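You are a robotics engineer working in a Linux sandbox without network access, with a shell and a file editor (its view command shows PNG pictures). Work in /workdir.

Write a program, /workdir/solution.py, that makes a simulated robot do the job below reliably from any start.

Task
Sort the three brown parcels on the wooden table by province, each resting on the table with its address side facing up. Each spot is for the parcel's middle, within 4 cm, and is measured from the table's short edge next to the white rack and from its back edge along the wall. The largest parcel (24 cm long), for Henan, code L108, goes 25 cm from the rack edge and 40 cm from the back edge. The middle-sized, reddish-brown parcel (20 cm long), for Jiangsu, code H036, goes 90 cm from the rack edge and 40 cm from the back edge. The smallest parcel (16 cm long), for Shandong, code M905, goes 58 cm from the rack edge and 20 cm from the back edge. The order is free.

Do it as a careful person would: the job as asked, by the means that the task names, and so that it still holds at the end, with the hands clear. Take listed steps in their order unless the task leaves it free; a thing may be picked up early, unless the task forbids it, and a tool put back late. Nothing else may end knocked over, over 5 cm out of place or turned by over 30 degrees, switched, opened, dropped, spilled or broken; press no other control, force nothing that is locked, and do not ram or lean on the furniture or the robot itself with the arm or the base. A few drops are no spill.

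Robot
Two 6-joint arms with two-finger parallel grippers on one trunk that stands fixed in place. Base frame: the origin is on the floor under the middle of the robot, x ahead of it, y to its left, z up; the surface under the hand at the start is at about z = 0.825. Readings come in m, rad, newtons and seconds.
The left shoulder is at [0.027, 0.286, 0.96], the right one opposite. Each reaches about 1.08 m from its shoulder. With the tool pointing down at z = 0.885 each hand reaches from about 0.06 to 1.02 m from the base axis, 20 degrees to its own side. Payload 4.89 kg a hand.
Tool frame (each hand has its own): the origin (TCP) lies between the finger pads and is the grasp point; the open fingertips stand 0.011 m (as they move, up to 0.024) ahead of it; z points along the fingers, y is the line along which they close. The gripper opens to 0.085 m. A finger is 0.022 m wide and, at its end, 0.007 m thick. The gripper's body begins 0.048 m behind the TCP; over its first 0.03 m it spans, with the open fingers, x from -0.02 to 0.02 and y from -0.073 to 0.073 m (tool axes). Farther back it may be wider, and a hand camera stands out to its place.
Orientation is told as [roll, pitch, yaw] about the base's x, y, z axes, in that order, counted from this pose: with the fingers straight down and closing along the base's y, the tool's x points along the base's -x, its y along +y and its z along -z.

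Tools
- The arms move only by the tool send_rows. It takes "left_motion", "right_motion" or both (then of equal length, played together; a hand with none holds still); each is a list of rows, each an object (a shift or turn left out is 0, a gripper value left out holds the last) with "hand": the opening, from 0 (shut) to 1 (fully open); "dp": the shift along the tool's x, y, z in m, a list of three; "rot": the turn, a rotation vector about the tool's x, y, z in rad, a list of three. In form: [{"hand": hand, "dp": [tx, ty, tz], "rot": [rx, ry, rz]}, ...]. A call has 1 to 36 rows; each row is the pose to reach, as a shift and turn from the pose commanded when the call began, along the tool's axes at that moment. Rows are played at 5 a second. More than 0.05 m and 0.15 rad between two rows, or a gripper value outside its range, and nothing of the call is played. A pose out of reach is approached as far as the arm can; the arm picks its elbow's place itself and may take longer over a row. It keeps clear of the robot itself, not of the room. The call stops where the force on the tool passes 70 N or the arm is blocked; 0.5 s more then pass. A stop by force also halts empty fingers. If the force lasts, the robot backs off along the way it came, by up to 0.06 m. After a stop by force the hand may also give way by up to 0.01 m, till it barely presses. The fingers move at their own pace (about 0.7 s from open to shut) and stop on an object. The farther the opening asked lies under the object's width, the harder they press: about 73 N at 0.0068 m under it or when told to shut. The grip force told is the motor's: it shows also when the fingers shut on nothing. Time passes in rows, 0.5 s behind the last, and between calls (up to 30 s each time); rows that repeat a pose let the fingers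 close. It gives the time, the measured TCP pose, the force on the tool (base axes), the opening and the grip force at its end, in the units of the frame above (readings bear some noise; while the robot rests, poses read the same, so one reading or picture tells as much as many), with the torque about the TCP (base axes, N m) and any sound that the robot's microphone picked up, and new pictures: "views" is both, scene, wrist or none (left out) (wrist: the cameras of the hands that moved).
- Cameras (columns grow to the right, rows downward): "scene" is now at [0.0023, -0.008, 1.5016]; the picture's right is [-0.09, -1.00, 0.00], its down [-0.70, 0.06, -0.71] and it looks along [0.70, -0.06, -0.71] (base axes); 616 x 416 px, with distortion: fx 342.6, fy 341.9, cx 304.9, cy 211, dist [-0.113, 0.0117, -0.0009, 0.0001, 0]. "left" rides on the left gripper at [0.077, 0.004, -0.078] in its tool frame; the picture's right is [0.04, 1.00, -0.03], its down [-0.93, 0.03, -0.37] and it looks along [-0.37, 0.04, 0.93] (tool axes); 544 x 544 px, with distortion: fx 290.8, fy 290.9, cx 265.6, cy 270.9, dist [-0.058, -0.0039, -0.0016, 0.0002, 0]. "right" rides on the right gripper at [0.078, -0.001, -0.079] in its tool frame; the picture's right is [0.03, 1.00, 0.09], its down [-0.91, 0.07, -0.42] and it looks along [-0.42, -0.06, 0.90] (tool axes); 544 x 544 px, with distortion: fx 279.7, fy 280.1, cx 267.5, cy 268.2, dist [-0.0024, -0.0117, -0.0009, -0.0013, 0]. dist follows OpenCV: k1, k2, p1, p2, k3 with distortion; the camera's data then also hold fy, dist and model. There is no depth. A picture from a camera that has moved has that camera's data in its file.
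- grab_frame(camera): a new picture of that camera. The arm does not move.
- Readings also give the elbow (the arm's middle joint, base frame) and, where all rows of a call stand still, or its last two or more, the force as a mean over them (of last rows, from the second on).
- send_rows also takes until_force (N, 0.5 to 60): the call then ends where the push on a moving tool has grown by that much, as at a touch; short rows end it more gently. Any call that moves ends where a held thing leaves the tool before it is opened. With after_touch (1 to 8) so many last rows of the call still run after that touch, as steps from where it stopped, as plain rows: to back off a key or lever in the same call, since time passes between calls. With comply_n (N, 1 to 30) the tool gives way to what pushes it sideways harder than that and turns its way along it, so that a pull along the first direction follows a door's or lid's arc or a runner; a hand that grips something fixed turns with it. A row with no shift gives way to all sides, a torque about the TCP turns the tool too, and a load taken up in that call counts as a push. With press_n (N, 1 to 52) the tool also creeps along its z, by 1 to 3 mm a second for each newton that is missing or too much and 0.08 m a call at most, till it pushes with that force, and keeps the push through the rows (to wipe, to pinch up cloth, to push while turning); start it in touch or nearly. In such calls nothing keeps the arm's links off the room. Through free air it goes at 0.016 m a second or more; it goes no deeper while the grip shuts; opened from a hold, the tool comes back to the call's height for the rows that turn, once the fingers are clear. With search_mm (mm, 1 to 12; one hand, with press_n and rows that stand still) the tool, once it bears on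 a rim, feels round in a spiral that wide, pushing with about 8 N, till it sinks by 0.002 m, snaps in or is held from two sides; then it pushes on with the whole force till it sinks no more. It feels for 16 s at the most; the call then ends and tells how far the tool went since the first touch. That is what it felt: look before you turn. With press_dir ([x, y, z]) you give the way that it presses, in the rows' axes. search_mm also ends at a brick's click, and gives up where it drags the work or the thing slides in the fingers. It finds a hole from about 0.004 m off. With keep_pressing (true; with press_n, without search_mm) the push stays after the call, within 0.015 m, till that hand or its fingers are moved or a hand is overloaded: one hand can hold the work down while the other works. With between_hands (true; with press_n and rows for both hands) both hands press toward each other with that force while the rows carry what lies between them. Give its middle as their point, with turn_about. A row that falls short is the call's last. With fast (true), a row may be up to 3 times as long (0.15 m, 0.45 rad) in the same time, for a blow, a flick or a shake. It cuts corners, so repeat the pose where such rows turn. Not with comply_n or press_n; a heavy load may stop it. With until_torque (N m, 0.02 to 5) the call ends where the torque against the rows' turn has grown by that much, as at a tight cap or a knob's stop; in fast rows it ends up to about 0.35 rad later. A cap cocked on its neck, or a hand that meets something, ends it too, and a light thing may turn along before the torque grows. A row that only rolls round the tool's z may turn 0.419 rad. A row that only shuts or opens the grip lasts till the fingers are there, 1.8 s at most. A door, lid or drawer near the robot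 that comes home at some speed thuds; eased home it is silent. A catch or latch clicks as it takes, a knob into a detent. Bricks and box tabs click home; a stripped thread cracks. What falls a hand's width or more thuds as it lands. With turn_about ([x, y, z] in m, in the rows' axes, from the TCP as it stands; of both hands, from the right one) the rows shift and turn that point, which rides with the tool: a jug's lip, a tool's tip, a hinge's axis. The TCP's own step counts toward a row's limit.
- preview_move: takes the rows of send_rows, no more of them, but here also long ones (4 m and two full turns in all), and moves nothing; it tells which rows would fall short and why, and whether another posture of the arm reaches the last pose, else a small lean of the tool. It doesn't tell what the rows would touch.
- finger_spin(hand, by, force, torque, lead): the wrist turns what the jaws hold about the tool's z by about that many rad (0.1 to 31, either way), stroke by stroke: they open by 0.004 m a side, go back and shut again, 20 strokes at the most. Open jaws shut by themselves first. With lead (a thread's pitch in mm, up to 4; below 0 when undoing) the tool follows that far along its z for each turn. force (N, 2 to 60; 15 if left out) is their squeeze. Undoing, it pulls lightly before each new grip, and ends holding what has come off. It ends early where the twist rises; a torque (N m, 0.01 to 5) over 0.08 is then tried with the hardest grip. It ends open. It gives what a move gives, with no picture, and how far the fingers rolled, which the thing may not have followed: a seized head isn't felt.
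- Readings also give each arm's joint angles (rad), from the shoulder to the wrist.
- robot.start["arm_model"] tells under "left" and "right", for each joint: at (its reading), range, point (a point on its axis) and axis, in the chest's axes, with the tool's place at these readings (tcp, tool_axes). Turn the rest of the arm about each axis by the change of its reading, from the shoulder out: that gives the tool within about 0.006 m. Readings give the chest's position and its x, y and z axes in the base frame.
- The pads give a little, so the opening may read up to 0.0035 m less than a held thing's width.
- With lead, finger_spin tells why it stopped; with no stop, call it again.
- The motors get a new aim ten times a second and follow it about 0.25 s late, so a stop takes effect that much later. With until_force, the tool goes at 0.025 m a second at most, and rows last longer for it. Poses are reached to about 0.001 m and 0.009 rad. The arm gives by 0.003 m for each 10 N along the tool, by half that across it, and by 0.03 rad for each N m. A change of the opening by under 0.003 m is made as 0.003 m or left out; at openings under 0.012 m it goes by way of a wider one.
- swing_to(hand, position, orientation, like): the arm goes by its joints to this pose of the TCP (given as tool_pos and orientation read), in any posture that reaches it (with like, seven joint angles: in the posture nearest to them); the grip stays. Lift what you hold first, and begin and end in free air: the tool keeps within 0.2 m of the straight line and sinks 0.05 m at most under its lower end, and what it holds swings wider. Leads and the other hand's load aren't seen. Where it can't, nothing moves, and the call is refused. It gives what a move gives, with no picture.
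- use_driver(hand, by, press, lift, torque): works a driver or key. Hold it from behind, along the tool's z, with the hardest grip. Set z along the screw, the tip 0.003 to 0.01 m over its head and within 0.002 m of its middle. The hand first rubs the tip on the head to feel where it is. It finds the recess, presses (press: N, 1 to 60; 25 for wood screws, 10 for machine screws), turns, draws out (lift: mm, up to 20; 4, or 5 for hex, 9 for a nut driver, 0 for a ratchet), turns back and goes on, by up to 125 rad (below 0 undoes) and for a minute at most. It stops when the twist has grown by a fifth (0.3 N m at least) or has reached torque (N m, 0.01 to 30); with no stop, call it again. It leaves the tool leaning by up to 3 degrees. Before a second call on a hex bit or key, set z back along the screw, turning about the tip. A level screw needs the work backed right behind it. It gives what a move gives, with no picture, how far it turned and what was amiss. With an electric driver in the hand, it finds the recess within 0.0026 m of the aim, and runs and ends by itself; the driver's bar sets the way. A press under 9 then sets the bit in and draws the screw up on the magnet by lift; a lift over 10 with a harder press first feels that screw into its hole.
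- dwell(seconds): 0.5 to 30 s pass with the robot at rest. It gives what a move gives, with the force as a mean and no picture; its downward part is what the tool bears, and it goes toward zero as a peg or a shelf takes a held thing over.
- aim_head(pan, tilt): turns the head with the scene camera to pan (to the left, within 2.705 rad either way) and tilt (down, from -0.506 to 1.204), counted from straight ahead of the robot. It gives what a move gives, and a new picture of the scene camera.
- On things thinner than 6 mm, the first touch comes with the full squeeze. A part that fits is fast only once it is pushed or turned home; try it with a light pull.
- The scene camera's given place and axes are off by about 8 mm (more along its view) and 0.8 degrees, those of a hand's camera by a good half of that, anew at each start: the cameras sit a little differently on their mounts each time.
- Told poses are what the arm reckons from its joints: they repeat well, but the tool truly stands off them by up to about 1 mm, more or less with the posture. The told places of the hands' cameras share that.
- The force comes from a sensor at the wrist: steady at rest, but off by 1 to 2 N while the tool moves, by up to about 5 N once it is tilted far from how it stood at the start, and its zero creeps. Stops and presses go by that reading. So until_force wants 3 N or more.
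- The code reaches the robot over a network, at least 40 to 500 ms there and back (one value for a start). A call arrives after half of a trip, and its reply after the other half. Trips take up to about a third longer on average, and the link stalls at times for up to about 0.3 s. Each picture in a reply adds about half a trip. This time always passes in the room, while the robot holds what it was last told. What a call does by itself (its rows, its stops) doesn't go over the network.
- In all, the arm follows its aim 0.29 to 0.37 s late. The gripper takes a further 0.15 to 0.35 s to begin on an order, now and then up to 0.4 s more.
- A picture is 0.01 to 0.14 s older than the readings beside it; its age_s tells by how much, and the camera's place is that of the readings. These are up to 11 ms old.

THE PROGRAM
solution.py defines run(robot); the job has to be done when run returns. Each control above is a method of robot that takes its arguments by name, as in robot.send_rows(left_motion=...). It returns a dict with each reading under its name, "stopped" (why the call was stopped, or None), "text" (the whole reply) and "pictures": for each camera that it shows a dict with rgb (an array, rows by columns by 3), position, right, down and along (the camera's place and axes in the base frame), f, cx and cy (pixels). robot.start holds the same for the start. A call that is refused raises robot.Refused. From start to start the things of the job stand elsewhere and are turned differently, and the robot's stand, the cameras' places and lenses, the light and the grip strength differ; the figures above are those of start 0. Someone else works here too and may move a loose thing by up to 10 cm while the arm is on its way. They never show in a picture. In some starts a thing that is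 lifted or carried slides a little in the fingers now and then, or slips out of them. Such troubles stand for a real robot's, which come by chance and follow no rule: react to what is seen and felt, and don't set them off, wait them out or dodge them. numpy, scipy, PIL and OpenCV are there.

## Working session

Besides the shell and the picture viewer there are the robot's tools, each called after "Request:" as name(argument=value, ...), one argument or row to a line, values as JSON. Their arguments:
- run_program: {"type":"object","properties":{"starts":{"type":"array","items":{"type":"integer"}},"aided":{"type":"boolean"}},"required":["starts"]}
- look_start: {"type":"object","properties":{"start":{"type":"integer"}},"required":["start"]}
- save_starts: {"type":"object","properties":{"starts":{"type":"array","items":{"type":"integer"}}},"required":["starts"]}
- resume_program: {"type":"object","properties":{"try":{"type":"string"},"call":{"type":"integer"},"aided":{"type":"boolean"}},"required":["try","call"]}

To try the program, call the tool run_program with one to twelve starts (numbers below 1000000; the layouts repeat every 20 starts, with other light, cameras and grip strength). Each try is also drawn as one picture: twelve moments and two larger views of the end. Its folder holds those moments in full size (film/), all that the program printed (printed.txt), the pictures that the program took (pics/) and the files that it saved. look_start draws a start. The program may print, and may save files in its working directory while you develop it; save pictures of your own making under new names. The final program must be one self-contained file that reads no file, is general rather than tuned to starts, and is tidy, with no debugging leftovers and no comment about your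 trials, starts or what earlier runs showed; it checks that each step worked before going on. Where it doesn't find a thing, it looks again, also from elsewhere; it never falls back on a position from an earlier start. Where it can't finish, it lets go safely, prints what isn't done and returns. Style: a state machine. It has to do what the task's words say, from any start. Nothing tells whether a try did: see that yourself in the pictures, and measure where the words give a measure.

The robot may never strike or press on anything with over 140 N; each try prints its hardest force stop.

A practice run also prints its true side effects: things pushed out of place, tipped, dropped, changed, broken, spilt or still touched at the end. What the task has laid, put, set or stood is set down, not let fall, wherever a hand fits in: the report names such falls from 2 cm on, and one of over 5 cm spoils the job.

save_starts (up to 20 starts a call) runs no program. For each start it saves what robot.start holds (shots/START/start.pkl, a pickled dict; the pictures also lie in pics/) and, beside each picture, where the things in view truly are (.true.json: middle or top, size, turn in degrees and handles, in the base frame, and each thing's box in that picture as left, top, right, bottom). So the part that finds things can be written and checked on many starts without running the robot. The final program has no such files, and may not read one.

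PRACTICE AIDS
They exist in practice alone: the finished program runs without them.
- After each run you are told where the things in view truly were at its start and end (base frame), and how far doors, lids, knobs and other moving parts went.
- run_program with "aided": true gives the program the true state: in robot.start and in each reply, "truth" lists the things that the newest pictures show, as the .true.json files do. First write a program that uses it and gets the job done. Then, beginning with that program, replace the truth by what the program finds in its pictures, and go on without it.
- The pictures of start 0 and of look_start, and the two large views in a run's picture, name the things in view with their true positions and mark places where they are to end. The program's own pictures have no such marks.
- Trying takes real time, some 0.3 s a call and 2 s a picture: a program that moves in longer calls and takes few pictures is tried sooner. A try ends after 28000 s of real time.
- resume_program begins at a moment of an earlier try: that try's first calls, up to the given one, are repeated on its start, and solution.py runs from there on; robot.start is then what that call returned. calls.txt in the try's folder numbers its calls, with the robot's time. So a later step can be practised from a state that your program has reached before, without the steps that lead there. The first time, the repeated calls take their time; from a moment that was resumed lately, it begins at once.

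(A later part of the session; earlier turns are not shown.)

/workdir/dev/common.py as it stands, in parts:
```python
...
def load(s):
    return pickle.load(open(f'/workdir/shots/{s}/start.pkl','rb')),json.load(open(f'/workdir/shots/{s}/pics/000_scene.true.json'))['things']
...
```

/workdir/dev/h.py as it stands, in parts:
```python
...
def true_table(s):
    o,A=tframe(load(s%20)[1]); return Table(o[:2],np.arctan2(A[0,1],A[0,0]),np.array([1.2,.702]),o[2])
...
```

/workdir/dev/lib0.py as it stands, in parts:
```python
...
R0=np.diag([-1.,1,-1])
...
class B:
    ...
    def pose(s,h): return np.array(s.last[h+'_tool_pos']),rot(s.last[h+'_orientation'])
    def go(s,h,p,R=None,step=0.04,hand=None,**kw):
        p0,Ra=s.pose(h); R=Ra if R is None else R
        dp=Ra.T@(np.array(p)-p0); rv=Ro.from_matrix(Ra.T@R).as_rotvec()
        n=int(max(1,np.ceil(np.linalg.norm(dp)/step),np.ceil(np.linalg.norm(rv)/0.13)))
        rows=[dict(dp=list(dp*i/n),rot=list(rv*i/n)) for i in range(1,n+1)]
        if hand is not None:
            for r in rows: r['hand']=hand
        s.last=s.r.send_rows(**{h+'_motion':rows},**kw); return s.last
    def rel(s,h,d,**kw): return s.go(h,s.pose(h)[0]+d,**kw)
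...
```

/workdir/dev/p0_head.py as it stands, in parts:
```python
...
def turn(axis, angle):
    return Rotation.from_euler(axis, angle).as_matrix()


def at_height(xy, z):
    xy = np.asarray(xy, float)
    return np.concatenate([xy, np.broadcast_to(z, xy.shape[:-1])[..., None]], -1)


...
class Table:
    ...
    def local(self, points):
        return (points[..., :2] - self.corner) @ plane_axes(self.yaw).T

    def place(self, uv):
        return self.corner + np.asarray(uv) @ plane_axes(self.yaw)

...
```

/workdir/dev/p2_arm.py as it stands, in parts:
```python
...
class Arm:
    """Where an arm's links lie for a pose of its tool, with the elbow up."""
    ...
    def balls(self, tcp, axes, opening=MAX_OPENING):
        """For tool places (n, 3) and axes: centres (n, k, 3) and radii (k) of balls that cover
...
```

View /workdir/start0/pics/000_scene.png

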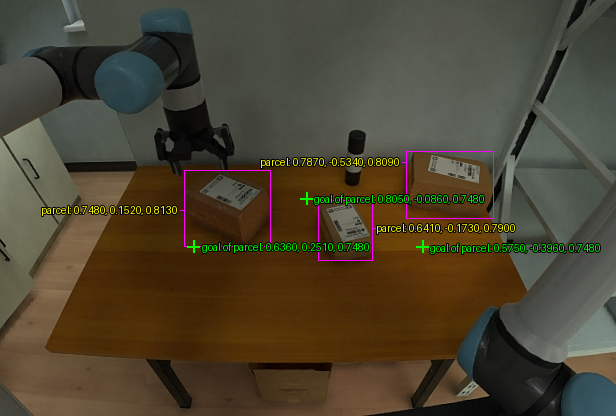

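```bash
cd /workdir && ls runs/008_start13 runs/008_start13/* | head -40; cat runs/008_start13/printed.txt; ls runs/007_start13 runs/007_start13/film; cat runs/006_start18/printed.txt | head -40
```

```text
runs/008_start13/calls.txt
runs/008_start13/film.png
runs/008_start13/printed.txt
runs/008_start13/solution.py

runs/008_start13:
calls.txt
film
film.png
pics
printed.txt
solution.py

runs/008_start13/film:
00_0s.png
01_7s.png
02_28s.png
03_52s.png
04_59s.png
05_80s.png
06_91s.png
07_100s.png
08_125s.png
09_133s.png
10_165s.png
11_172s.png

runs/008_start13/pics:
066_right.json
066_right.png
 158.6 [0.9841, -0.3209, 0.9195] [0.007, -0.232, 0.009] F [-7.3, -0.3, -0.6] T [-0.07, -0.65, -0.17] None
[-0.044, 1.084, 0.0, 0.557, 1.871, 1.552, -0.051]
 159.6 [0.9846, -0.321, 0.9193] [0.005, -0.237, 0.009] F [-7.5, -0.7, 3.6] T [-0.02, -0.81, -0.14] None
 160.6 [0.984, -0.3208, 0.9131] [0.004, -0.23, 0.012] F [-5.5, 0.1, 2.2] T [-0.1, -0.58, -0.09] None
 161.7 [0.9844, -0.3207, 0.9106] [0.003, -0.235, 0.012] F [-6.6, 0.4, 3.7] T [-0.12, -0.71, -0.11] None
 162.7 [0.9834, -0.3202, 0.9048] [0.004, -0.225, 0.012] F [-4.5, 0.7, 2.5] T [-0.14, -0.47, -0.06] None
(0.005, 4) 165.0 [0.9846, -0.3206, 0.9139] [0.004, -0.236, 0.009] F [-4.6, 0.1, -1.1] T [0.01, -0.39, -0.07] stopped in row 3 (right hand): the force on the tool changed by as much as was asked; the commanded pose now lies on the row's line, as far along as the tool got
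(0.003, 4) 167.3 [0.9842, -0.321, 0.9163] [0.001, -0.232, 0.009] F [-4.0, 0.4, -0.7] T [-0.1, -0.35, -0.08] stopped in row 3 (right hand): the force on the tool changed by as much as was asked; the commanded pose now lies on the row's line, as far along as the tool got
(0.005, 6) 169.7 [0.9841, -0.3207, 0.9144] [0.004, -0.232, 0.012] F [-3.8, 0.6, -1.5] T [-0.05, -0.3, -0.04] stopped in row 4 (right hand): the force on the tool changed by as much as was asked; the commanded pose now lies on the row's line, as far along as the tool got
(0.005, 8) 172.2 [0.9842, -0.3215, 0.9149] [0.0, -0.231, 0.011] F [-4.1, 0.7, -2.7] T [-0.09, -0.29, -0.07] stopped in row 4 (right hand): the force on the tool changed by as much as was asked; the commanded pose now lies on the row's line, as far along as the tool got
runs/007_start13:
calls.txt
film
film.png
log.pkl
pics
printed.txt
solution.py

runs/007_start13/film:
00_0s.png
01_28s.png
02_59s.png
03_91s.png
04_133s.png
05_170s.png
06_237s.png
07_297s.png
08_364s.png
09_434s.png
10_442s.png
11_473s.png
0 0.010700000000000043 True [0.03, -0.06, 0.01] [-0.4, -0.4, 1.5]
0.5 0.014700000000000046 True [0.09, 0.1, 0.07] [0.3, -0.1, 1.9]
0.7 0.015499999999999958 True [0.14, 0.15, 0.05] [-0.1, -0.7, 1.6]
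0.9 0.015499999999999958 True [0.12, 0.45, 0.14] [-1.0, -1.2, 3.5]
wall 0.01853022652321301 stopped in row 19 (left hand): the force on the tool changed by as much as was asked; the commanded pose now lies on the row's line, as far along as the tool got [0.016, 1.014, 0.0, 0.84, 3.051, 1.485, -0.038]
{'stopped': None, 'text': 'left hand would fall short: row 9, 10, 11 (row 9: joint 3 at its end (1 is at the shoulder); short by 0.012 m and 0.0 rad; no clear posture reaches the last pose from here; it does with the tool turned by [0.0, -0.524, 0.0] rad about the base axes)', 'left hand would fall short': 'row 9, 10, 11 (row 9: joint 3 at its end (1 is at the shoulder); short by 0.012 m and 0.0 rad; no clear posture reaches the last pose from here; it does with the tool turned by [0.0, -0.524, 0.0] rad about the base axes)', 'truth': [{'name': 'parcel', 'centre': [0.701, -0.417, 0.801], 'size': [0.161, 0.238, 0.113], 'yaw': -151.0, 'tilt': 0, 'foot_top_z': [0.745, 0.858]}, {'name': 'wooden table', 'top': [0.677, -0.055, 0.745], 'size': [1.18, 0.681], 'yaw': -96.0}, {'name': 'parcel', 'centre': [0.693, 0.134, 0.805], 'size': [0.139, 0.205, 0.12], 'yaw': -67.0, 'tilt': 0, 'foot_top_z': [0.745, 0.865]}, {'name': 'parcel', 'centre': [0.612, -0.164, 0.782], 'size': [0.105, 0.16, 0.075], 'yaw': -92.0, 'tilt': 0, 'foot_top_z': [0.745, 0.82]}, {'name': 'pen pot', 'centre': [0.93, 0.364, 0.794], 'size': [0.08, 0.08, 0.098], 'yaw': 29.0, 'tilt': 0, 'foot_top_z': [0.745, 0.843]}], 'pictures': {}}
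[0.8146 0.099  1.0016] [-0.002, 0.0, -0.002] 0.73 None
[0.8291 0.099  1.0016] [-0.002, 0.0, -0.002] 0.635 None
[0.8442 0.0992 1.0014] [-0.002, 0.0, -0.002] 0.524 None
[0.8598 0.0991 1.0014] [-0.002, -0.002, -0.002] 0.379 None
[0.8746 0.0989 1.0011] [-0.002, -0.002, -0.002] 0.117 None
[0.8769 0.1    1.0004] [-0.002, -0.002, -0.002] 0.042 None
.0]
right_torque: [-0.03, -0.03, -0.01]
right_gripper_width: 0.0853
right_finger_force: 0.2
right_joint angles: [-0.016, 0.082, 0.0, 1.937, 2.019, 1.573, -0.014]
right_elbow: [0.095, -0.4141, 1.3838]
left joints allow a turn about the tool's z of: [3.142, -2.793]
chest position: [0.0001, 0.0001, 0.9599]
chest axes: [[1.0, 0.0, 0.0], [0.0, 1.0, 0.0], [0.0, 0.0, 1.0]]
head pan, tilt: [-0.066, 0.707]
```

View /workdir/runs/008_start13/film.png

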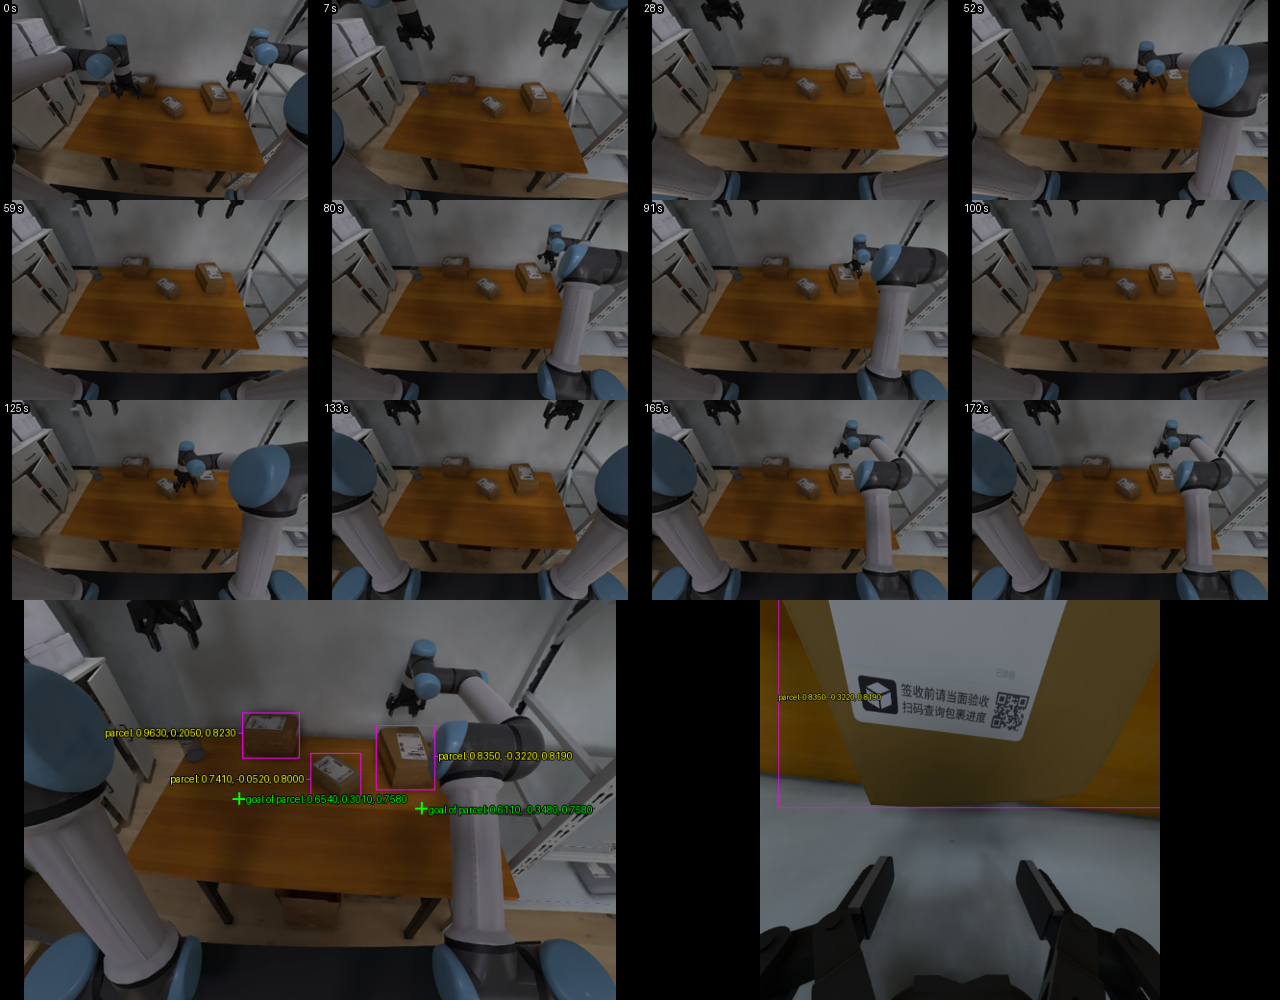

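View /workdir/runs/008_start13/pics/066_right.png

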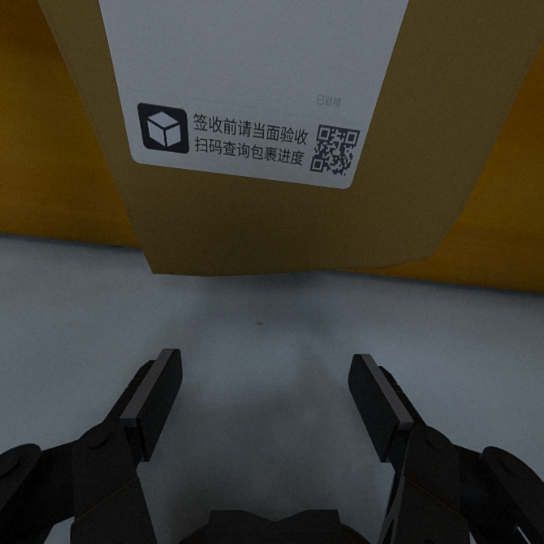

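```bash
cd /workdir && cat dev/lib0.py > solution.py && cat >> solution.py <<'E'

def run(robot):
    b=B(robot); h='left'
    T=[x for x in robot.start['truth'] if x['name']=='wooden table'][0]; a=np.radians(T['yaw']+90)
    ex=np.array([np.cos(a),np.sin(a),0]); ey=np.array([-np.sin(a),np.cos(a),0]); c=np.array(T['top'])
    out=[]
    for yaw in (0,45,90,135,-45,-90,-135,-170):
        for lean in (0,0.15,0.3,0.5):
            R=Ro.from_euler('z',a).as_matrix()@Ro.from_euler('y',-lean).as_matrix()@Ro.from_euler('z',np.radians(yaw)).as_matrix()@R0
            p=c+ex*(0.352-0.12)+ey*0.3+[0,0,0.30]
            b.go(h,p,R); b.last=robot.dwell(seconds=0.5)
            F0=np.array(b.last[h+'_ft_force']);T0=np.array(b.last[h+'_torque'])
            b.go(h,p+ex*0.13,R,step=0.005,until_force=5); st=b.last['stopped']
            b.last=robot.dwell(seconds=0.5)
            q,Q=b.pose(h); F=np.array(b.last[h+'_ft_force'])-F0; Tq=np.array(b.last[h+'_torque'])-T0
            v=0.352-(q-c)@ex+0.006
            r=np.cross(F,Tq)/(F@F+1e-9); r=r+F*(v-r@ex)/(F@ex+1e-9)
            print(yaw,lean,'support %.4f'%v,'dir',np.round(ex@Q,2),'pt',np.round(r@Q,3),'F',np.round(F,1),bool(st))
            b.go(h,p,R)
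E
```

```text
(no output)
```

Request:
run_program(
  starts=[0],
  aided=true,
)

```text
start 0: the program ran to its end; ended at 271 s after 160 calls; force stops 1, the hardest at 165 N; side effects: none; picture: runs/009_start0/film.png
truly, at the start (base frame, m): parcel middle [0.787, -0.534, 0.809], turned 161.0 degrees; wooden table top [0.655, -0.05, 0.753], turned -95.0 degrees; parcel middle [0.748, 0.152, 0.813], turned 145.0 degrees; parcel middle [0.641, -0.173, 0.79], turned 98.0 degrees
truly, at the end (base frame, m): parcel middle [0.787, -0.534, 0.809], turned 161.0 degrees; wooden table top [0.655, -0.05, 0.753], turned -95.0 degrees; parcel middle [0.748, 0.152, 0.813], turned 145.0 degrees; parcel middle [0.641, -0.173, 0.79], turned 98.0 degrees
3 support 0.0593 dir [-0.67 -0.68  0.3 ] pt [-0.122 -0.004 -0.085] F [-0.6 -0.4  0. ] False
45 0.5 support 0.0414 dir [-0.62 -0.62  0.48] pt [-0.012 -0.018  0.047] F [-1.5  0.4  0.2] True
90 0 support 0.1260 dir [-0.09 -0.99  0.06] pt [ 0.213 -0.164 -0.265] F [ 0.1 -0.3  0.2] False
90 0.15 support 0.1001 dir [ 0.01 -0.99  0.15] pt [ 1.432 -0.11  -0.109] F [ 0.  -0.8  0. ] False
90 0.3 support 0.0592 dir [-0.   -0.95  0.3 ] pt [ 0.214 -0.067 -0.014] F [ 0.2 -0.4 -0.1] False
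90 0.5 support 0.0469 dir [-0.   -0.88  0.48] pt [ 0.027 -0.046  0.013] F [-2.9  1.   1.2] True
135 0 support 0.1258 dir [ 0.64 -0.77  0.06] pt [ 0.261  0.032 -0.251] F [ 0.2 -0.4  0.2] False
135 0.15 support 0.1000 dir [ 0.7  -0.7   0.15] pt [-0.462 -0.472  0.593] F [ 0.2  0.7 -0.8] False
135 0.3 support 0.0586 dir [ 0.68 -0.67  0.3 ] pt [ 0.17   0.02  -0.145] F [-0.2  0.3 -0.1] False
135 0.5 support 0.0412 dir [ 0.62 -0.62  0.48] pt [ 0.023 -0.074 -0.039] F [-1.4 -0.3  0.4] True
-45 0 support 0.1270 dir [-0.97  0.24  0.04] pt [-0.158 -0.103 -0.038] F [ 0.2 -0.3 -0.2] False
-45 0.15 support 0.0993 dir [-0.7   0.7   0.16] pt [-0.135  0.067 -0.269] F [ 0.2 -0.1  0.3] False
-45 0.3 support 0.0596 dir [-0.67  0.67  0.3 ] pt [0.076 0.137 0.061] F [-0.1 -0.2  0.2] False
-45 0.5 support 0.0410 dir [-0.62  0.62  0.48] pt [-0.031  0.041 -0.008] F [-1.5 -0.3 -0.4] True
-90 0 support 0.1263 dir [-0.09  0.99  0.06] pt [-0.403  0.068  0.406] F [ 0.1 -0.4 -0.5] False
-90 0.15 support 0.1005 dir [-0.    0.99  0.15] pt [ 0.117  0.163 -0.402] F [-0.1 -0.1 -0.2] False
-90 0.3 support 0.0527 dir [0.01 0.92 0.38] pt [ 0.002  0.07  -0.03 ] F [-6.2 -0.3  0.2] True
-90 0.5 support 0.0491 dir [-0.    0.88  0.48] pt [-0.098  0.11  -0.1  ] F [-0.4  0.4 -0.3] True
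-135 0 support 0.1262 dir [0.64 0.77 0.06] pt [-0.056  0.216 -0.067] F [-0.3  0.5  0.2] False
-135 0.15 support 0.0998 dir [0.7  0.7  0.16] pt [ 0.216 -0.051 -0.1  ] F [ 0.3  0.3 -0.1] False
-135 0.3 support 0.0586 dir [0.68 0.67 0.3 ] pt [ 0.02   0.309 -0.544] F [ 0.1 -0.3  0.7] False
-135 0.5 support 0.0413 dir [0.62 0.62 0.48] pt [ 0.011  0.064 -0.01 ] F [-1.3  0.6 -0.7] True
-170 0 support 0.1256 dir [0.97 0.24 0.06] pt [ 0.078  0.227 -0.065] F [ 0.2 -0.4 -0.1] False
-170 0.15 support 0.1003 dir [0.97 0.17 0.15] pt [ 0.152  0.031 -0.346] F [0.3 0.  0.7] False
-170 0.3 support 0.0453 dir [0.9  0.17 0.4 ] pt [ 0.098  0.009 -0.108] F [-15.8   2.5   4.3] True
-170 0.5 support 0.0351 dir [0.86 0.16 0.48] pt [ 0.075  0.023 -0.07 ] F [-2.2  0.3 -0.1] True
```

```bash
cd /workdir && head -9 runs/009_start0/printed.txt; grep -v "s send_rows$\|s dwell$" runs/009_start0/calls.txt; head -12 runs/009_start0/calls.txt; ls runs/009_start0/pics | head
```

```text
0 0 support 0.1431 dir [-1.   -0.01  0.01] pt [-0.141 -0.342  0.055] F [-0.1  0.3  0.2] False
0 0.15 support 0.0995 dir [-0.99  0.    0.15] pt [-0.102  0.183 -0.014] F [-0.3 -0.4  0.2] False
0 0.3 support 0.0595 dir [-0.95 -0.    0.3 ] pt [-0.092 -0.079 -0.097] F [-0.3  0.1  0. ] False
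0 0.5 support 0.0141 dir [-0.88  0.    0.48] pt [-0.004 -0.059  0.023] F [-5.8  0.1  2.5] True
45 0 support 0.1255 dir [-0.77 -0.64  0.07] pt [-0.542  0.377 -0.743] F [0.1 0.3 0.3] False
45 0.15 support 0.1000 dir [-0.7  -0.7   0.15] pt [-0.107 -0.051 -0.068] F [-0.7 -0.2  0.4] False
45 0.3 support 0.0593 dir [-0.67 -0.68  0.3 ] pt [-0.122 -0.004 -0.085] F [-0.6 -0.4  0. ] False
45 0.5 support 0.0414 dir [-0.62 -0.62  0.48] pt [-0.012 -0.018  0.047] F [-1.5  0.4  0.2] True
90 0 support 0.1260 dir [-0.09 -0.99  0.06] pt [ 0.213 -0.164 -0.265] F [ 0.1 -0.3  0.2] False
1 2.7 s send_rows
2 3.9 s dwell
3 4.9 s send_rows
4 6.1 s dwell
5 7.3 s send_rows
6 8.6 s send_rows
7 9.8 s dwell
8 12.1 s send_rows
9 13.2 s dwell
10 14.5 s send_rows
11 15.7 s send_rows
12 16.9 s dwell
000_left.json
000_left.png
000_right.json
000_right.png
000_scene.json
000_scene.png
```

View /workdir/runs/009_start0/film.png

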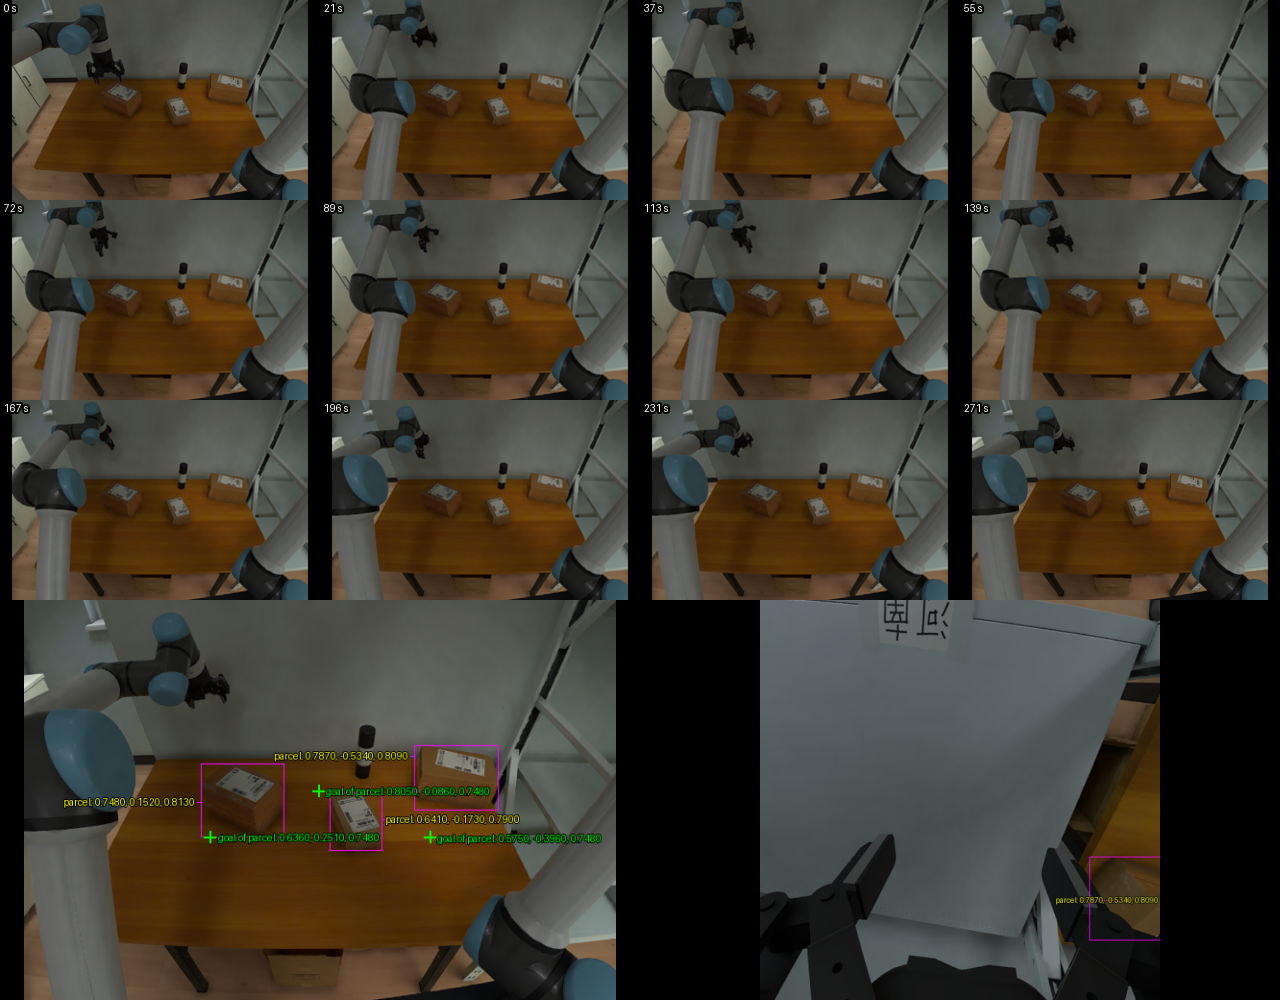

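```bash
cd /workdir && python3 - <<'E'
import numpy as np
t=np.array([0]+[float(l.split()[1]) for l in open('runs/009_start0/calls.txt')]); d=np.diff(t).reshape(-1,5)
L=open('runs/009_start0/printed.txt').read().splitlines()
for l,r in zip(L,d): print(l[:28],r.round(1))
E
cd dev && python3 - <<'E'
from h import *
d,t=load(0); T=true_table(0); arm=Arm('left',d); print(vars(arm))
a=T.yaw-np.pi/2
for lean,sup in((0.01,.1431),(0.06,.126),(.15,.1),(.3,.0593),(.5,.0141)):
    p=at_height(T.place([0.901,sup-0.006]),T.z+.3)
    print(lean,arm.balls(p[None],turn('z',a)@turn('y',-lean)@FINGERS_DOWN)[2])
print(d['arm_model']['left'])
E
```

```text
0 0 support 0.1431 dir [-1.  [2.7 1.2 1.  1.2 1.2]
0 0.15 support 0.0995 dir [- [1.3 1.2 2.3 1.1 1.3]
0 0.3 support 0.0595 dir [-0 [1.2 1.2 3.7 1.2 1.5]
0 0.5 support 0.0141 dir [-0 [1.2 1.2 5.6 1.2 1.7]
45 0 support 0.1255 dir [-0. [2.4 1.2 1.2 1.2 1. ]
45 0.15 support 0.1000 dir [ [1.3 1.3 2.2 1.2 1.1]
45 0.3 support 0.0593 dir [- [1.3 1.3 3.8 1.3 2.2]
45 0.5 support 0.0414 dir [- [1.3 1.1 4.6 1.2 1.4]
90 0 support 0.1260 dir [-0. [2.6 1.2 1.2 1.2 1.1]
90 0.15 support 0.1001 dir [ [1.1 1.2 3.1 1.2 1.3]
90 0.3 support 0.0592 dir [- [1.3 1.2 3.8 1.2 1.5]
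90 0.5 support 0.0469 dir [- [1.3 1.2 4.3 1.2 1.4]
135 0 support 0.1258 dir [ 0 [2.7 1.2 1.  1.2 1.1]
135 0.15 support 0.1000 dir  [1.1 1.2 2.  1.2 1.3]
135 0.3 support 0.0586 dir [ [1.2 1.2 3.9 1.1 1.4]
135 0.5 support 0.0412 dir [ [1.3 1.2 4.5 1.2 1.5]
-45 0 support 0.1270 dir [-0 [5.  1.2 1.1 1.2 1. ]
-45 0.15 support 0.0993 dir  [1.8 1.2 2.3 1.2 1.1]
-45 0.3 support 0.0596 dir [ [1.2 1.2 3.8 1.3 1.3]
-45 0.5 support 0.0410 dir [ [1.3 1.2 4.6 1.2 1.5]
-90 0 support 0.1263 dir [-0 [2.4 1.2 1.1 1.2 1.1]
-90 0.15 support 0.1005 dir  [1.1 1.2 2.1 1.2 1.2]
-90 0.3 support 0.0527 dir [ [1.3 1.2 5.9 1.7 1.3]
-90 0.5 support 0.0491 dir [ [1.2 1.2 4.2 1.2 2.1]
-135 0 support 0.1262 dir [0 [2.6 1.2 1.  1.2 1.2]
-135 0.15 support 0.0998 dir [1.1 1.2 3.2 1.2 1.1]
-135 0.3 support 0.0586 dir  [1.2 1.2 3.8 1.3 1.3]
-135 0.5 support 0.0413 dir  [1.3 1.2 4.5 1.2 1.4]
-170 0 support 0.1256 dir [0 [2.3 1.2 1.  1.2 1.2]
-170 0.15 support 0.1003 dir [1.  1.2 2.1 1.2 1.1]
-170 0.3 support 0.0453 dir  [1.3 1.2 3.9 1.2 1.4]
-170 0.5 support 0.0351 dir  [1.6 1.2 4.7 1.3 1.4]
{'side': 1, 'base': array([0.0599, 0.42  , 0.9599]), 'upper': np.float64(0.42503106206141056), 'fore': np.float64(0.3919913902115708), 'offset': np.float64(0.13402061999999998), 'hand_length': np.float64(0.24204479999999998), 'wrist_length': np.float64(0.10000077000000003)}
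0.01 [0.00174291]
0.06 [-0.00080708]
0.15 [-0.00124047]
0.3 [-0.0008128]
0.5 [0.00382905]
{'at': [0.23841, 0.19111, 0.0, 1.53013, 1.71985, 1.56957, 0.23824], 'range': [[-2.96706, 2.96706], [-1.65806, 1.95477], [0.0, 0.0], [0.03491, 2.86234], [-1.15192, 4.76475], [-2.96706, 2.96706], [-3.05433, 3.05433]], 'point': [[0.06, 0.42, 0.0], [0.0274, 0.2859, 0.0], [0.0274, 0.2859, 0.0], [0.1368, 0.3941, 0.4173], [0.5134, 0.3026, 0.3585], [0.4834, 0.1792, 0.3585], [0.5804, 0.1555, 0.2583]], 'axis': [[0.0, 0.0, -1.0], [0.2361, 0.9717, 0.0], [0.0, 0.0, 0.0], [0.2361, 0.9717, 0.0], [-0.2361, -0.9717, 0.0], [0.9717, -0.2361, -0.0015], [0.0018, 0.0008, 1.0]], 'slides': [False, False, False, False, False, False, False], 'tcp': [0.5802, 0.1554, 0.1163], 'tool_axes': [[-1.0, 0.0001, 0.0018], [0.0001, 1.0, -0.0008], [-0.0018, -0.0008, -1.0]]}
```

```bash
cd /workdir/dev && python3 - <<'E'
from h import *
for s in range(20):
    d,t=load(s); T=true_table(s)
    print(s,'wall x L/R',T.place([.95,0]).round(3),T.place([.25,0]).round(3),[(x['name'][:4],*T.local(np.array(x['centre'])).round(2).tolist()) for x in t if 'centre' in x])
E
```

```text
0 wall x L/R [1.036 0.267] [ 0.975 -0.43 ] [('parc', 0.13, 0.18), ('parc', 0.81, 0.28), ('parc', 0.48, 0.36)]
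1 wall x L/R [1.048 0.245] [ 1.    -0.454] [('parc', 0.34, 0.15), ('parc', 0.78, 0.26), ('parc', 0.6, 0.61), ('kitc', 0.1, 0.23), ('pen ', 1.13, 0.42)]
2 wall x L/R [0.969 0.443] [ 1.006 -0.256] [('parc', 0.61, 0.22), ('parc', 1.0, 0.19), ('parc', 0.7, 0.5), ('pen ', 0.2, 0.12)]
3 wall x L/R [1.015 0.411] [ 1.039 -0.289] [('parc', 0.16, 0.21), ('parc', 1.01, 0.18), ('parc', 0.52, 0.3), ('roll', 0.81, 0.08)]
4 wall x L/R [0.974 0.486] [ 1.059 -0.208] [('parc', 0.28, 0.18), ('parc', 1.1, 0.18), ('parc', 0.61, 0.29), ('kitc', 0.81, 0.09)]
5 wall x L/R [1.012 0.401] [ 1.036 -0.299] [('parc', 0.32, 0.13), ('parc', 0.94, 0.14), ('parc', 0.6, 0.43), ('pen ', 0.74, 0.21), ('kitc', 1.08, 0.56), ('roll', 1.14, 0.3)]
6 wall x L/R [0.998 0.356] [ 0.998 -0.344] [('parc', 0.25, 0.15), ('parc', 0.91, 0.14), ('parc', 0.66, 0.38), ('roll', 1.14, 0.44), ('pen ', 1.12, 0.58), ('kitc', 1.1, 0.26)]
7 wall x L/R [0.918 0.409] [ 0.979 -0.288] [('parc', 0.19, 0.34), ('parc', 0.66, 0.3), ('parc', 0.49, 0.63)]
8 wall x L/R [0.954 0.377] [ 0.991 -0.322] [('parc', 0.4, 0.2), ('parc', 1.06, 0.36), ('parc', 0.63, 0.53), ('pen ', 0.89, 0.08), ('roll', 1.07, 0.08), ('kitc', 0.08, 0.14)]
9 wall x L/R [0.937 0.429] [ 0.998 -0.268] [('parc', 0.21, 0.22), ('parc', 0.86, 0.51), ('parc', 0.46, 0.58), ('kitc', 0.83, 0.14), ('roll', 1.05, 0.22), ('pen ', 0.41, 0.1)]
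10 wall x L/R [1.016 0.223] [ 0.955 -0.474] [('parc', 0.42, 0.27), ('parc', 0.97, 0.26), ('parc', 0.78, 0.64), ('roll', 0.11, 0.19)]
11 wall x L/R [0.927 0.413] [ 0.988 -0.284] [('parc', 0.3, 0.14), ('parc', 0.9, 0.11), ('parc', 0.65, 0.16), ('roll', 1.12, 0.27)]
12 wall x L/R [1.021 0.272] [ 0.984 -0.427] [('parc', 0.39, 0.41), ('parc', 0.75, 0.14), ('parc', 0.67, 0.61), ('roll', 0.1, 0.56), ('kitc', 0.31, 0.1), ('pen ', 0.09, 0.19)]
13 wall x L/R [1.057 0.325] [ 1.009 -0.374] [('parc', 0.23, 0.16), ('parc', 0.82, 0.09), ('parc', 0.55, 0.29)]
14 wall x L/R [1.004 0.356] [ 1.016 -0.344] [('parc', 0.34, 0.35), ('parc', 0.97, 0.24), ('parc', 0.71, 0.63), ('pen ', 0.35, 0.13), ('kitc', 0.17, 0.11), ('roll', 1.12, 0.12)]
15 wall x L/R [1.013 0.199] [ 0.939 -0.497] [('parc', 0.39, 0.26), ('parc', 0.7, 0.17), ('parc', 0.55, 0.53), ('roll', 1.07, 0.41), ('kitc', 0.12, 0.09)]
16 wall x L/R [1.038 0.296] [ 1.038 -0.404] [('parc', 0.27, 0.31), ('parc', 1.03, 0.17), ('parc', 0.64, 0.44)]
17 wall x L/R [0.995 0.414] [ 1.044 -0.285] [('parc', 0.15, 0.2), ('parc', 0.74, 0.21), ('parc', 0.48, 0.43), ('pen ', 1.04, 0.23)]
18 wall x L/R [1.064 0.255] [ 0.99  -0.441] [('parc', 0.24, 0.29), ('parc', 0.79, 0.36), ('parc', 0.49, 0.41)]
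19 wall x L/R [0.958 0.326] [ 0.946 -0.374] [('parc', 0.49, 0.28), ('parc', 0.97, 0.52), ('parc', 0.79, 0.61)]
```

```bash
cd /workdir && cat dev/p0_head.py dev/p2_arm.py dev/lib0.py > solution.py && cat >> solution.py <<'E'

def run(robot):
    b=B(robot); h='left'; arm=Arm(h,robot.start)
    T=[x for x in robot.start['truth'] if x['name']=='wooden table'][0]; a=np.radians(T['yaw']+90)
    ex=np.array([np.cos(a),np.sin(a),0]); ey=np.array([-np.sin(a),np.cos(a),0]); c=np.array(T['top'])
    b.go(h,c+ex*0.1+ey*0.37+[0,0,0.3],R0)
    for yaw in (0,25,50,90,135,165,90,0,-25,-50):
        for lean in (0,0.15,0.3,0.48):
            R=Ro.from_euler('z',a).as_matrix()@Ro.from_euler('y',-lean).as_matrix()@Ro.from_euler('z',np.radians(yaw)).as_matrix()@R0
            p=c+ex*(0.352-0.15)+ey*0.37+[0,0,0.14]
            b.go(h,p,R,until_force=10)
            far=max(s for s in np.arange(0,0.15,0.005) if arm.balls((p+ex*s)[None],R)[2][0]>0.015)
            b.last=robot.dwell(seconds=0.5)
            F0=np.array(b.last[h+'_ft_force']);T0=np.array(b.last[h+'_torque'])
            b.go(h,p+ex*far,R,step=0.005,until_force=6); st=b.last['stopped']
            if st: b.rel(h,ex*0.002)
            b.last=robot.dwell(seconds=0.5)
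            q,Q=b.pose(h); F=np.array(b.last[h+'_ft_force'])-F0; Tq=np.array(b.last[h+'_torque'])-T0
            v=0.352-(q-c)@ex+0.006
            r=np.cross(F,Tq)/(F@F+1e-9); r=r+F*(v-r@ex)/(F@ex+1e-9)
            cen,rad,_=arm.balls(q[None],Q); m=(cen[0]-q)@ex+rad
            print(yaw,lean,'sup %.4f model %.4f #%d'%(v,m.max(),m.argmax()),'dir',np.round(ex@Q,3),'pt',np.round(r@Q,3),'F%.0f'%np.linalg.norm(F),int(bool(st)))
            b.go(h,p,R)
E
```

```text
(no output)
```

Request:
run_program(
  starts=[7],
  aided=true,
)

```text
start 7: the program crashed; ended at 251 s after 122 calls; force stops 0; side effects: none; picture: runs/010_start7/film.png
truly, at the start (base frame, m): parcel middle [0.645, -0.378, 0.82], turned 98.0 degrees; wooden table top [0.598, 0.031, 0.764], turned -85.0 degrees; parcel middle [0.644, 0.096, 0.824], turned 28.0 degrees; parcel middle [0.333, -0.101, 0.802], turned -141.0 degrees
truly, at the end (base frame, m): parcel middle [0.645, -0.378, 0.82], turned 98.0 degrees; wooden table top [0.598, 0.031, 0.764], turned -85.0 degrees; parcel middle [0.644, 0.096, 0.824], turned 28.0 degrees; parcel middle [0.333, -0.101, 0.802], turned -141.0 degrees
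0 0 sup 0.0564 model 0.0573 #16 dir [-1.    -0.004  0.011] pt [-0.057  0.016 -0.089] F5 1
0 0.15 sup 0.0431 model 0.0264 #13 dir [-0.987 -0.004  0.163] pt [-0.058  0.011 -0.085] F4 1
0 0.3 sup 0.0296 model 0.0138 #1 dir [-0.953  0.001  0.302] pt [-0.056  0.022 -0.08 ] F6 1
0 0.48 sup 0.0190 model 0.0149 #7 dir [-0.887 -0.008  0.462] pt [-0.017 -0.001  0.008] F8 1
25 0 sup 0.0586 model 0.0579 #16 dir [-0.907 -0.422  0.009] pt [-0.056 -0.021 -0.083] F6 1
25 0.15 sup 0.0451 model 0.0375 #9 dir [-0.895 -0.418  0.159] pt [-0.061 -0.009 -0.084] F5 1
25 0.3 sup 0.0355 model 0.0316 #9 dir [-0.872 -0.397  0.287] pt [-0.02  -0.048 -0.003] F6 1
25 0.48 sup 0.0355 model 0.0311 #7 dir [-0.807 -0.372  0.459] pt [-0.007 -0.063  0.014] F6 1
50 0 sup 0.0680 model 0.0652 #10 dir [-0.645 -0.764  0.001] pt [-0.025 -0.068 -0.042] F7 1
50 0.15 sup 0.0612 model 0.0565 #9 dir [-0.638 -0.754  0.155] pt [-0.014 -0.081 -0.057] F6 1
50 0.3 sup 0.0531 model 0.0493 #9 dir [-0.614 -0.727  0.308] pt [-0.011 -0.073 -0.021] F6 1
50 0.48 sup 0.0474 model 0.0437 #7 dir [-0.576 -0.675  0.46 ] pt [-0.01  -0.051  0.016] F5 1
90 0 sup 0.0779 model 0.0777 #10 dir [ 0.007 -1.     0.004] pt [ 0.006 -0.078 -0.048] F8 1
90 0.15 sup 0.0709 model 0.0694 #9 dir [-0.    -0.987  0.158] pt [-0.014 -0.081 -0.058] F6 1
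90 0.3 sup 0.0629 model 0.0621 #9 dir [-0.005 -0.953  0.304] pt [-0.014 -0.076 -0.031] F6 1
90 0.48 sup 0.0527 model 0.0521 #9 dir [ 0.002 -0.884  0.468] pt [-0.01  -0.067 -0.013] F6 1
135 0 sup 0.0797 model 0.0717 #15 dir [ 0.703 -0.712  0.005] pt [ 0.101 -0.013 -0.091] F4 1
135 0.15 sup 0.0631 model 0.0595 #15 dir [ 0.696 -0.702  0.155] pt [ 0.102 -0.007 -0.082] F3 1
135 0.3 sup 0.0503 model 0.0464 #15 dir [ 0.677 -0.67   0.305] pt [ 0.023 -0.072 -0.044] F6 1
135 0.48 sup 0.0454 model 0.0417 #6 dir [ 0.627 -0.625  0.465] pt [ 0.035 -0.036  0.003] F4 1
Traceback (most recent call last):
  File "solution.py", line 336, in run
    far=max(s for s in np.arange(0,0.15,0.005) if arm.balls((p+ex*s)[None],R)[2][0]>0.015)
ValueError: max() iterable argument is empty
```

```bash
cd /workdir && head -24 runs/010_start7/printed.txt
```

```text
0 0 sup 0.0564 model 0.0573 #16 dir [-1.    -0.004  0.011] pt [-0.057  0.016 -0.089] F5 1
0 0.15 sup 0.0431 model 0.0264 #13 dir [-0.987 -0.004  0.163] pt [-0.058  0.011 -0.085] F4 1
0 0.3 sup 0.0296 model 0.0138 #1 dir [-0.953  0.001  0.302] pt [-0.056  0.022 -0.08 ] F6 1
0 0.48 sup 0.0190 model 0.0149 #7 dir [-0.887 -0.008  0.462] pt [-0.017 -0.001  0.008] F8 1
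25 0 sup 0.0586 model 0.0579 #16 dir [-0.907 -0.422  0.009] pt [-0.056 -0.021 -0.083] F6 1
25 0.15 sup 0.0451 model 0.0375 #9 dir [-0.895 -0.418  0.159] pt [-0.061 -0.009 -0.084] F5 1
25 0.3 sup 0.0355 model 0.0316 #9 dir [-0.872 -0.397  0.287] pt [-0.02  -0.048 -0.003] F6 1
25 0.48 sup 0.0355 model 0.0311 #7 dir [-0.807 -0.372  0.459] pt [-0.007 -0.063  0.014] F6 1
50 0 sup 0.0680 model 0.0652 #10 dir [-0.645 -0.764  0.001] pt [-0.025 -0.068 -0.042] F7 1
50 0.15 sup 0.0612 model 0.0565 #9 dir [-0.638 -0.754  0.155] pt [-0.014 -0.081 -0.057] F6 1
50 0.3 sup 0.0531 model 0.0493 #9 dir [-0.614 -0.727  0.308] pt [-0.011 -0.073 -0.021] F6 1
50 0.48 sup 0.0474 model 0.0437 #7 dir [-0.576 -0.675  0.46 ] pt [-0.01  -0.051  0.016] F5 1
90 0 sup 0.0779 model 0.0777 #10 dir [ 0.007 -1.     0.004] pt [ 0.006 -0.078 -0.048] F8 1
90 0.15 sup 0.0709 model 0.0694 #9 dir [-0.    -0.987  0.158] pt [-0.014 -0.081 -0.058] F6 1
90 0.3 sup 0.0629 model 0.0621 #9 dir [-0.005 -0.953  0.304] pt [-0.014 -0.076 -0.031] F6 1
90 0.48 sup 0.0527 model 0.0521 #9 dir [ 0.002 -0.884  0.468] pt [-0.01  -0.067 -0.013] F6 1
135 0 sup 0.0797 model 0.0717 #15 dir [ 0.703 -0.712  0.005] pt [ 0.101 -0.013 -0.091] F4 1
135 0.15 sup 0.0631 model 0.0595 #15 dir [ 0.696 -0.702  0.155] pt [ 0.102 -0.007 -0.082] F3 1
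135 0.3 sup 0.0503 model 0.0464 #15 dir [ 0.677 -0.67   0.305] pt [ 0.023 -0.072 -0.044] F6 1
135 0.48 sup 0.0454 model 0.0417 #6 dir [ 0.627 -0.625  0.465] pt [ 0.035 -0.036  0.003] F4 1
Traceback (most recent call last):
```

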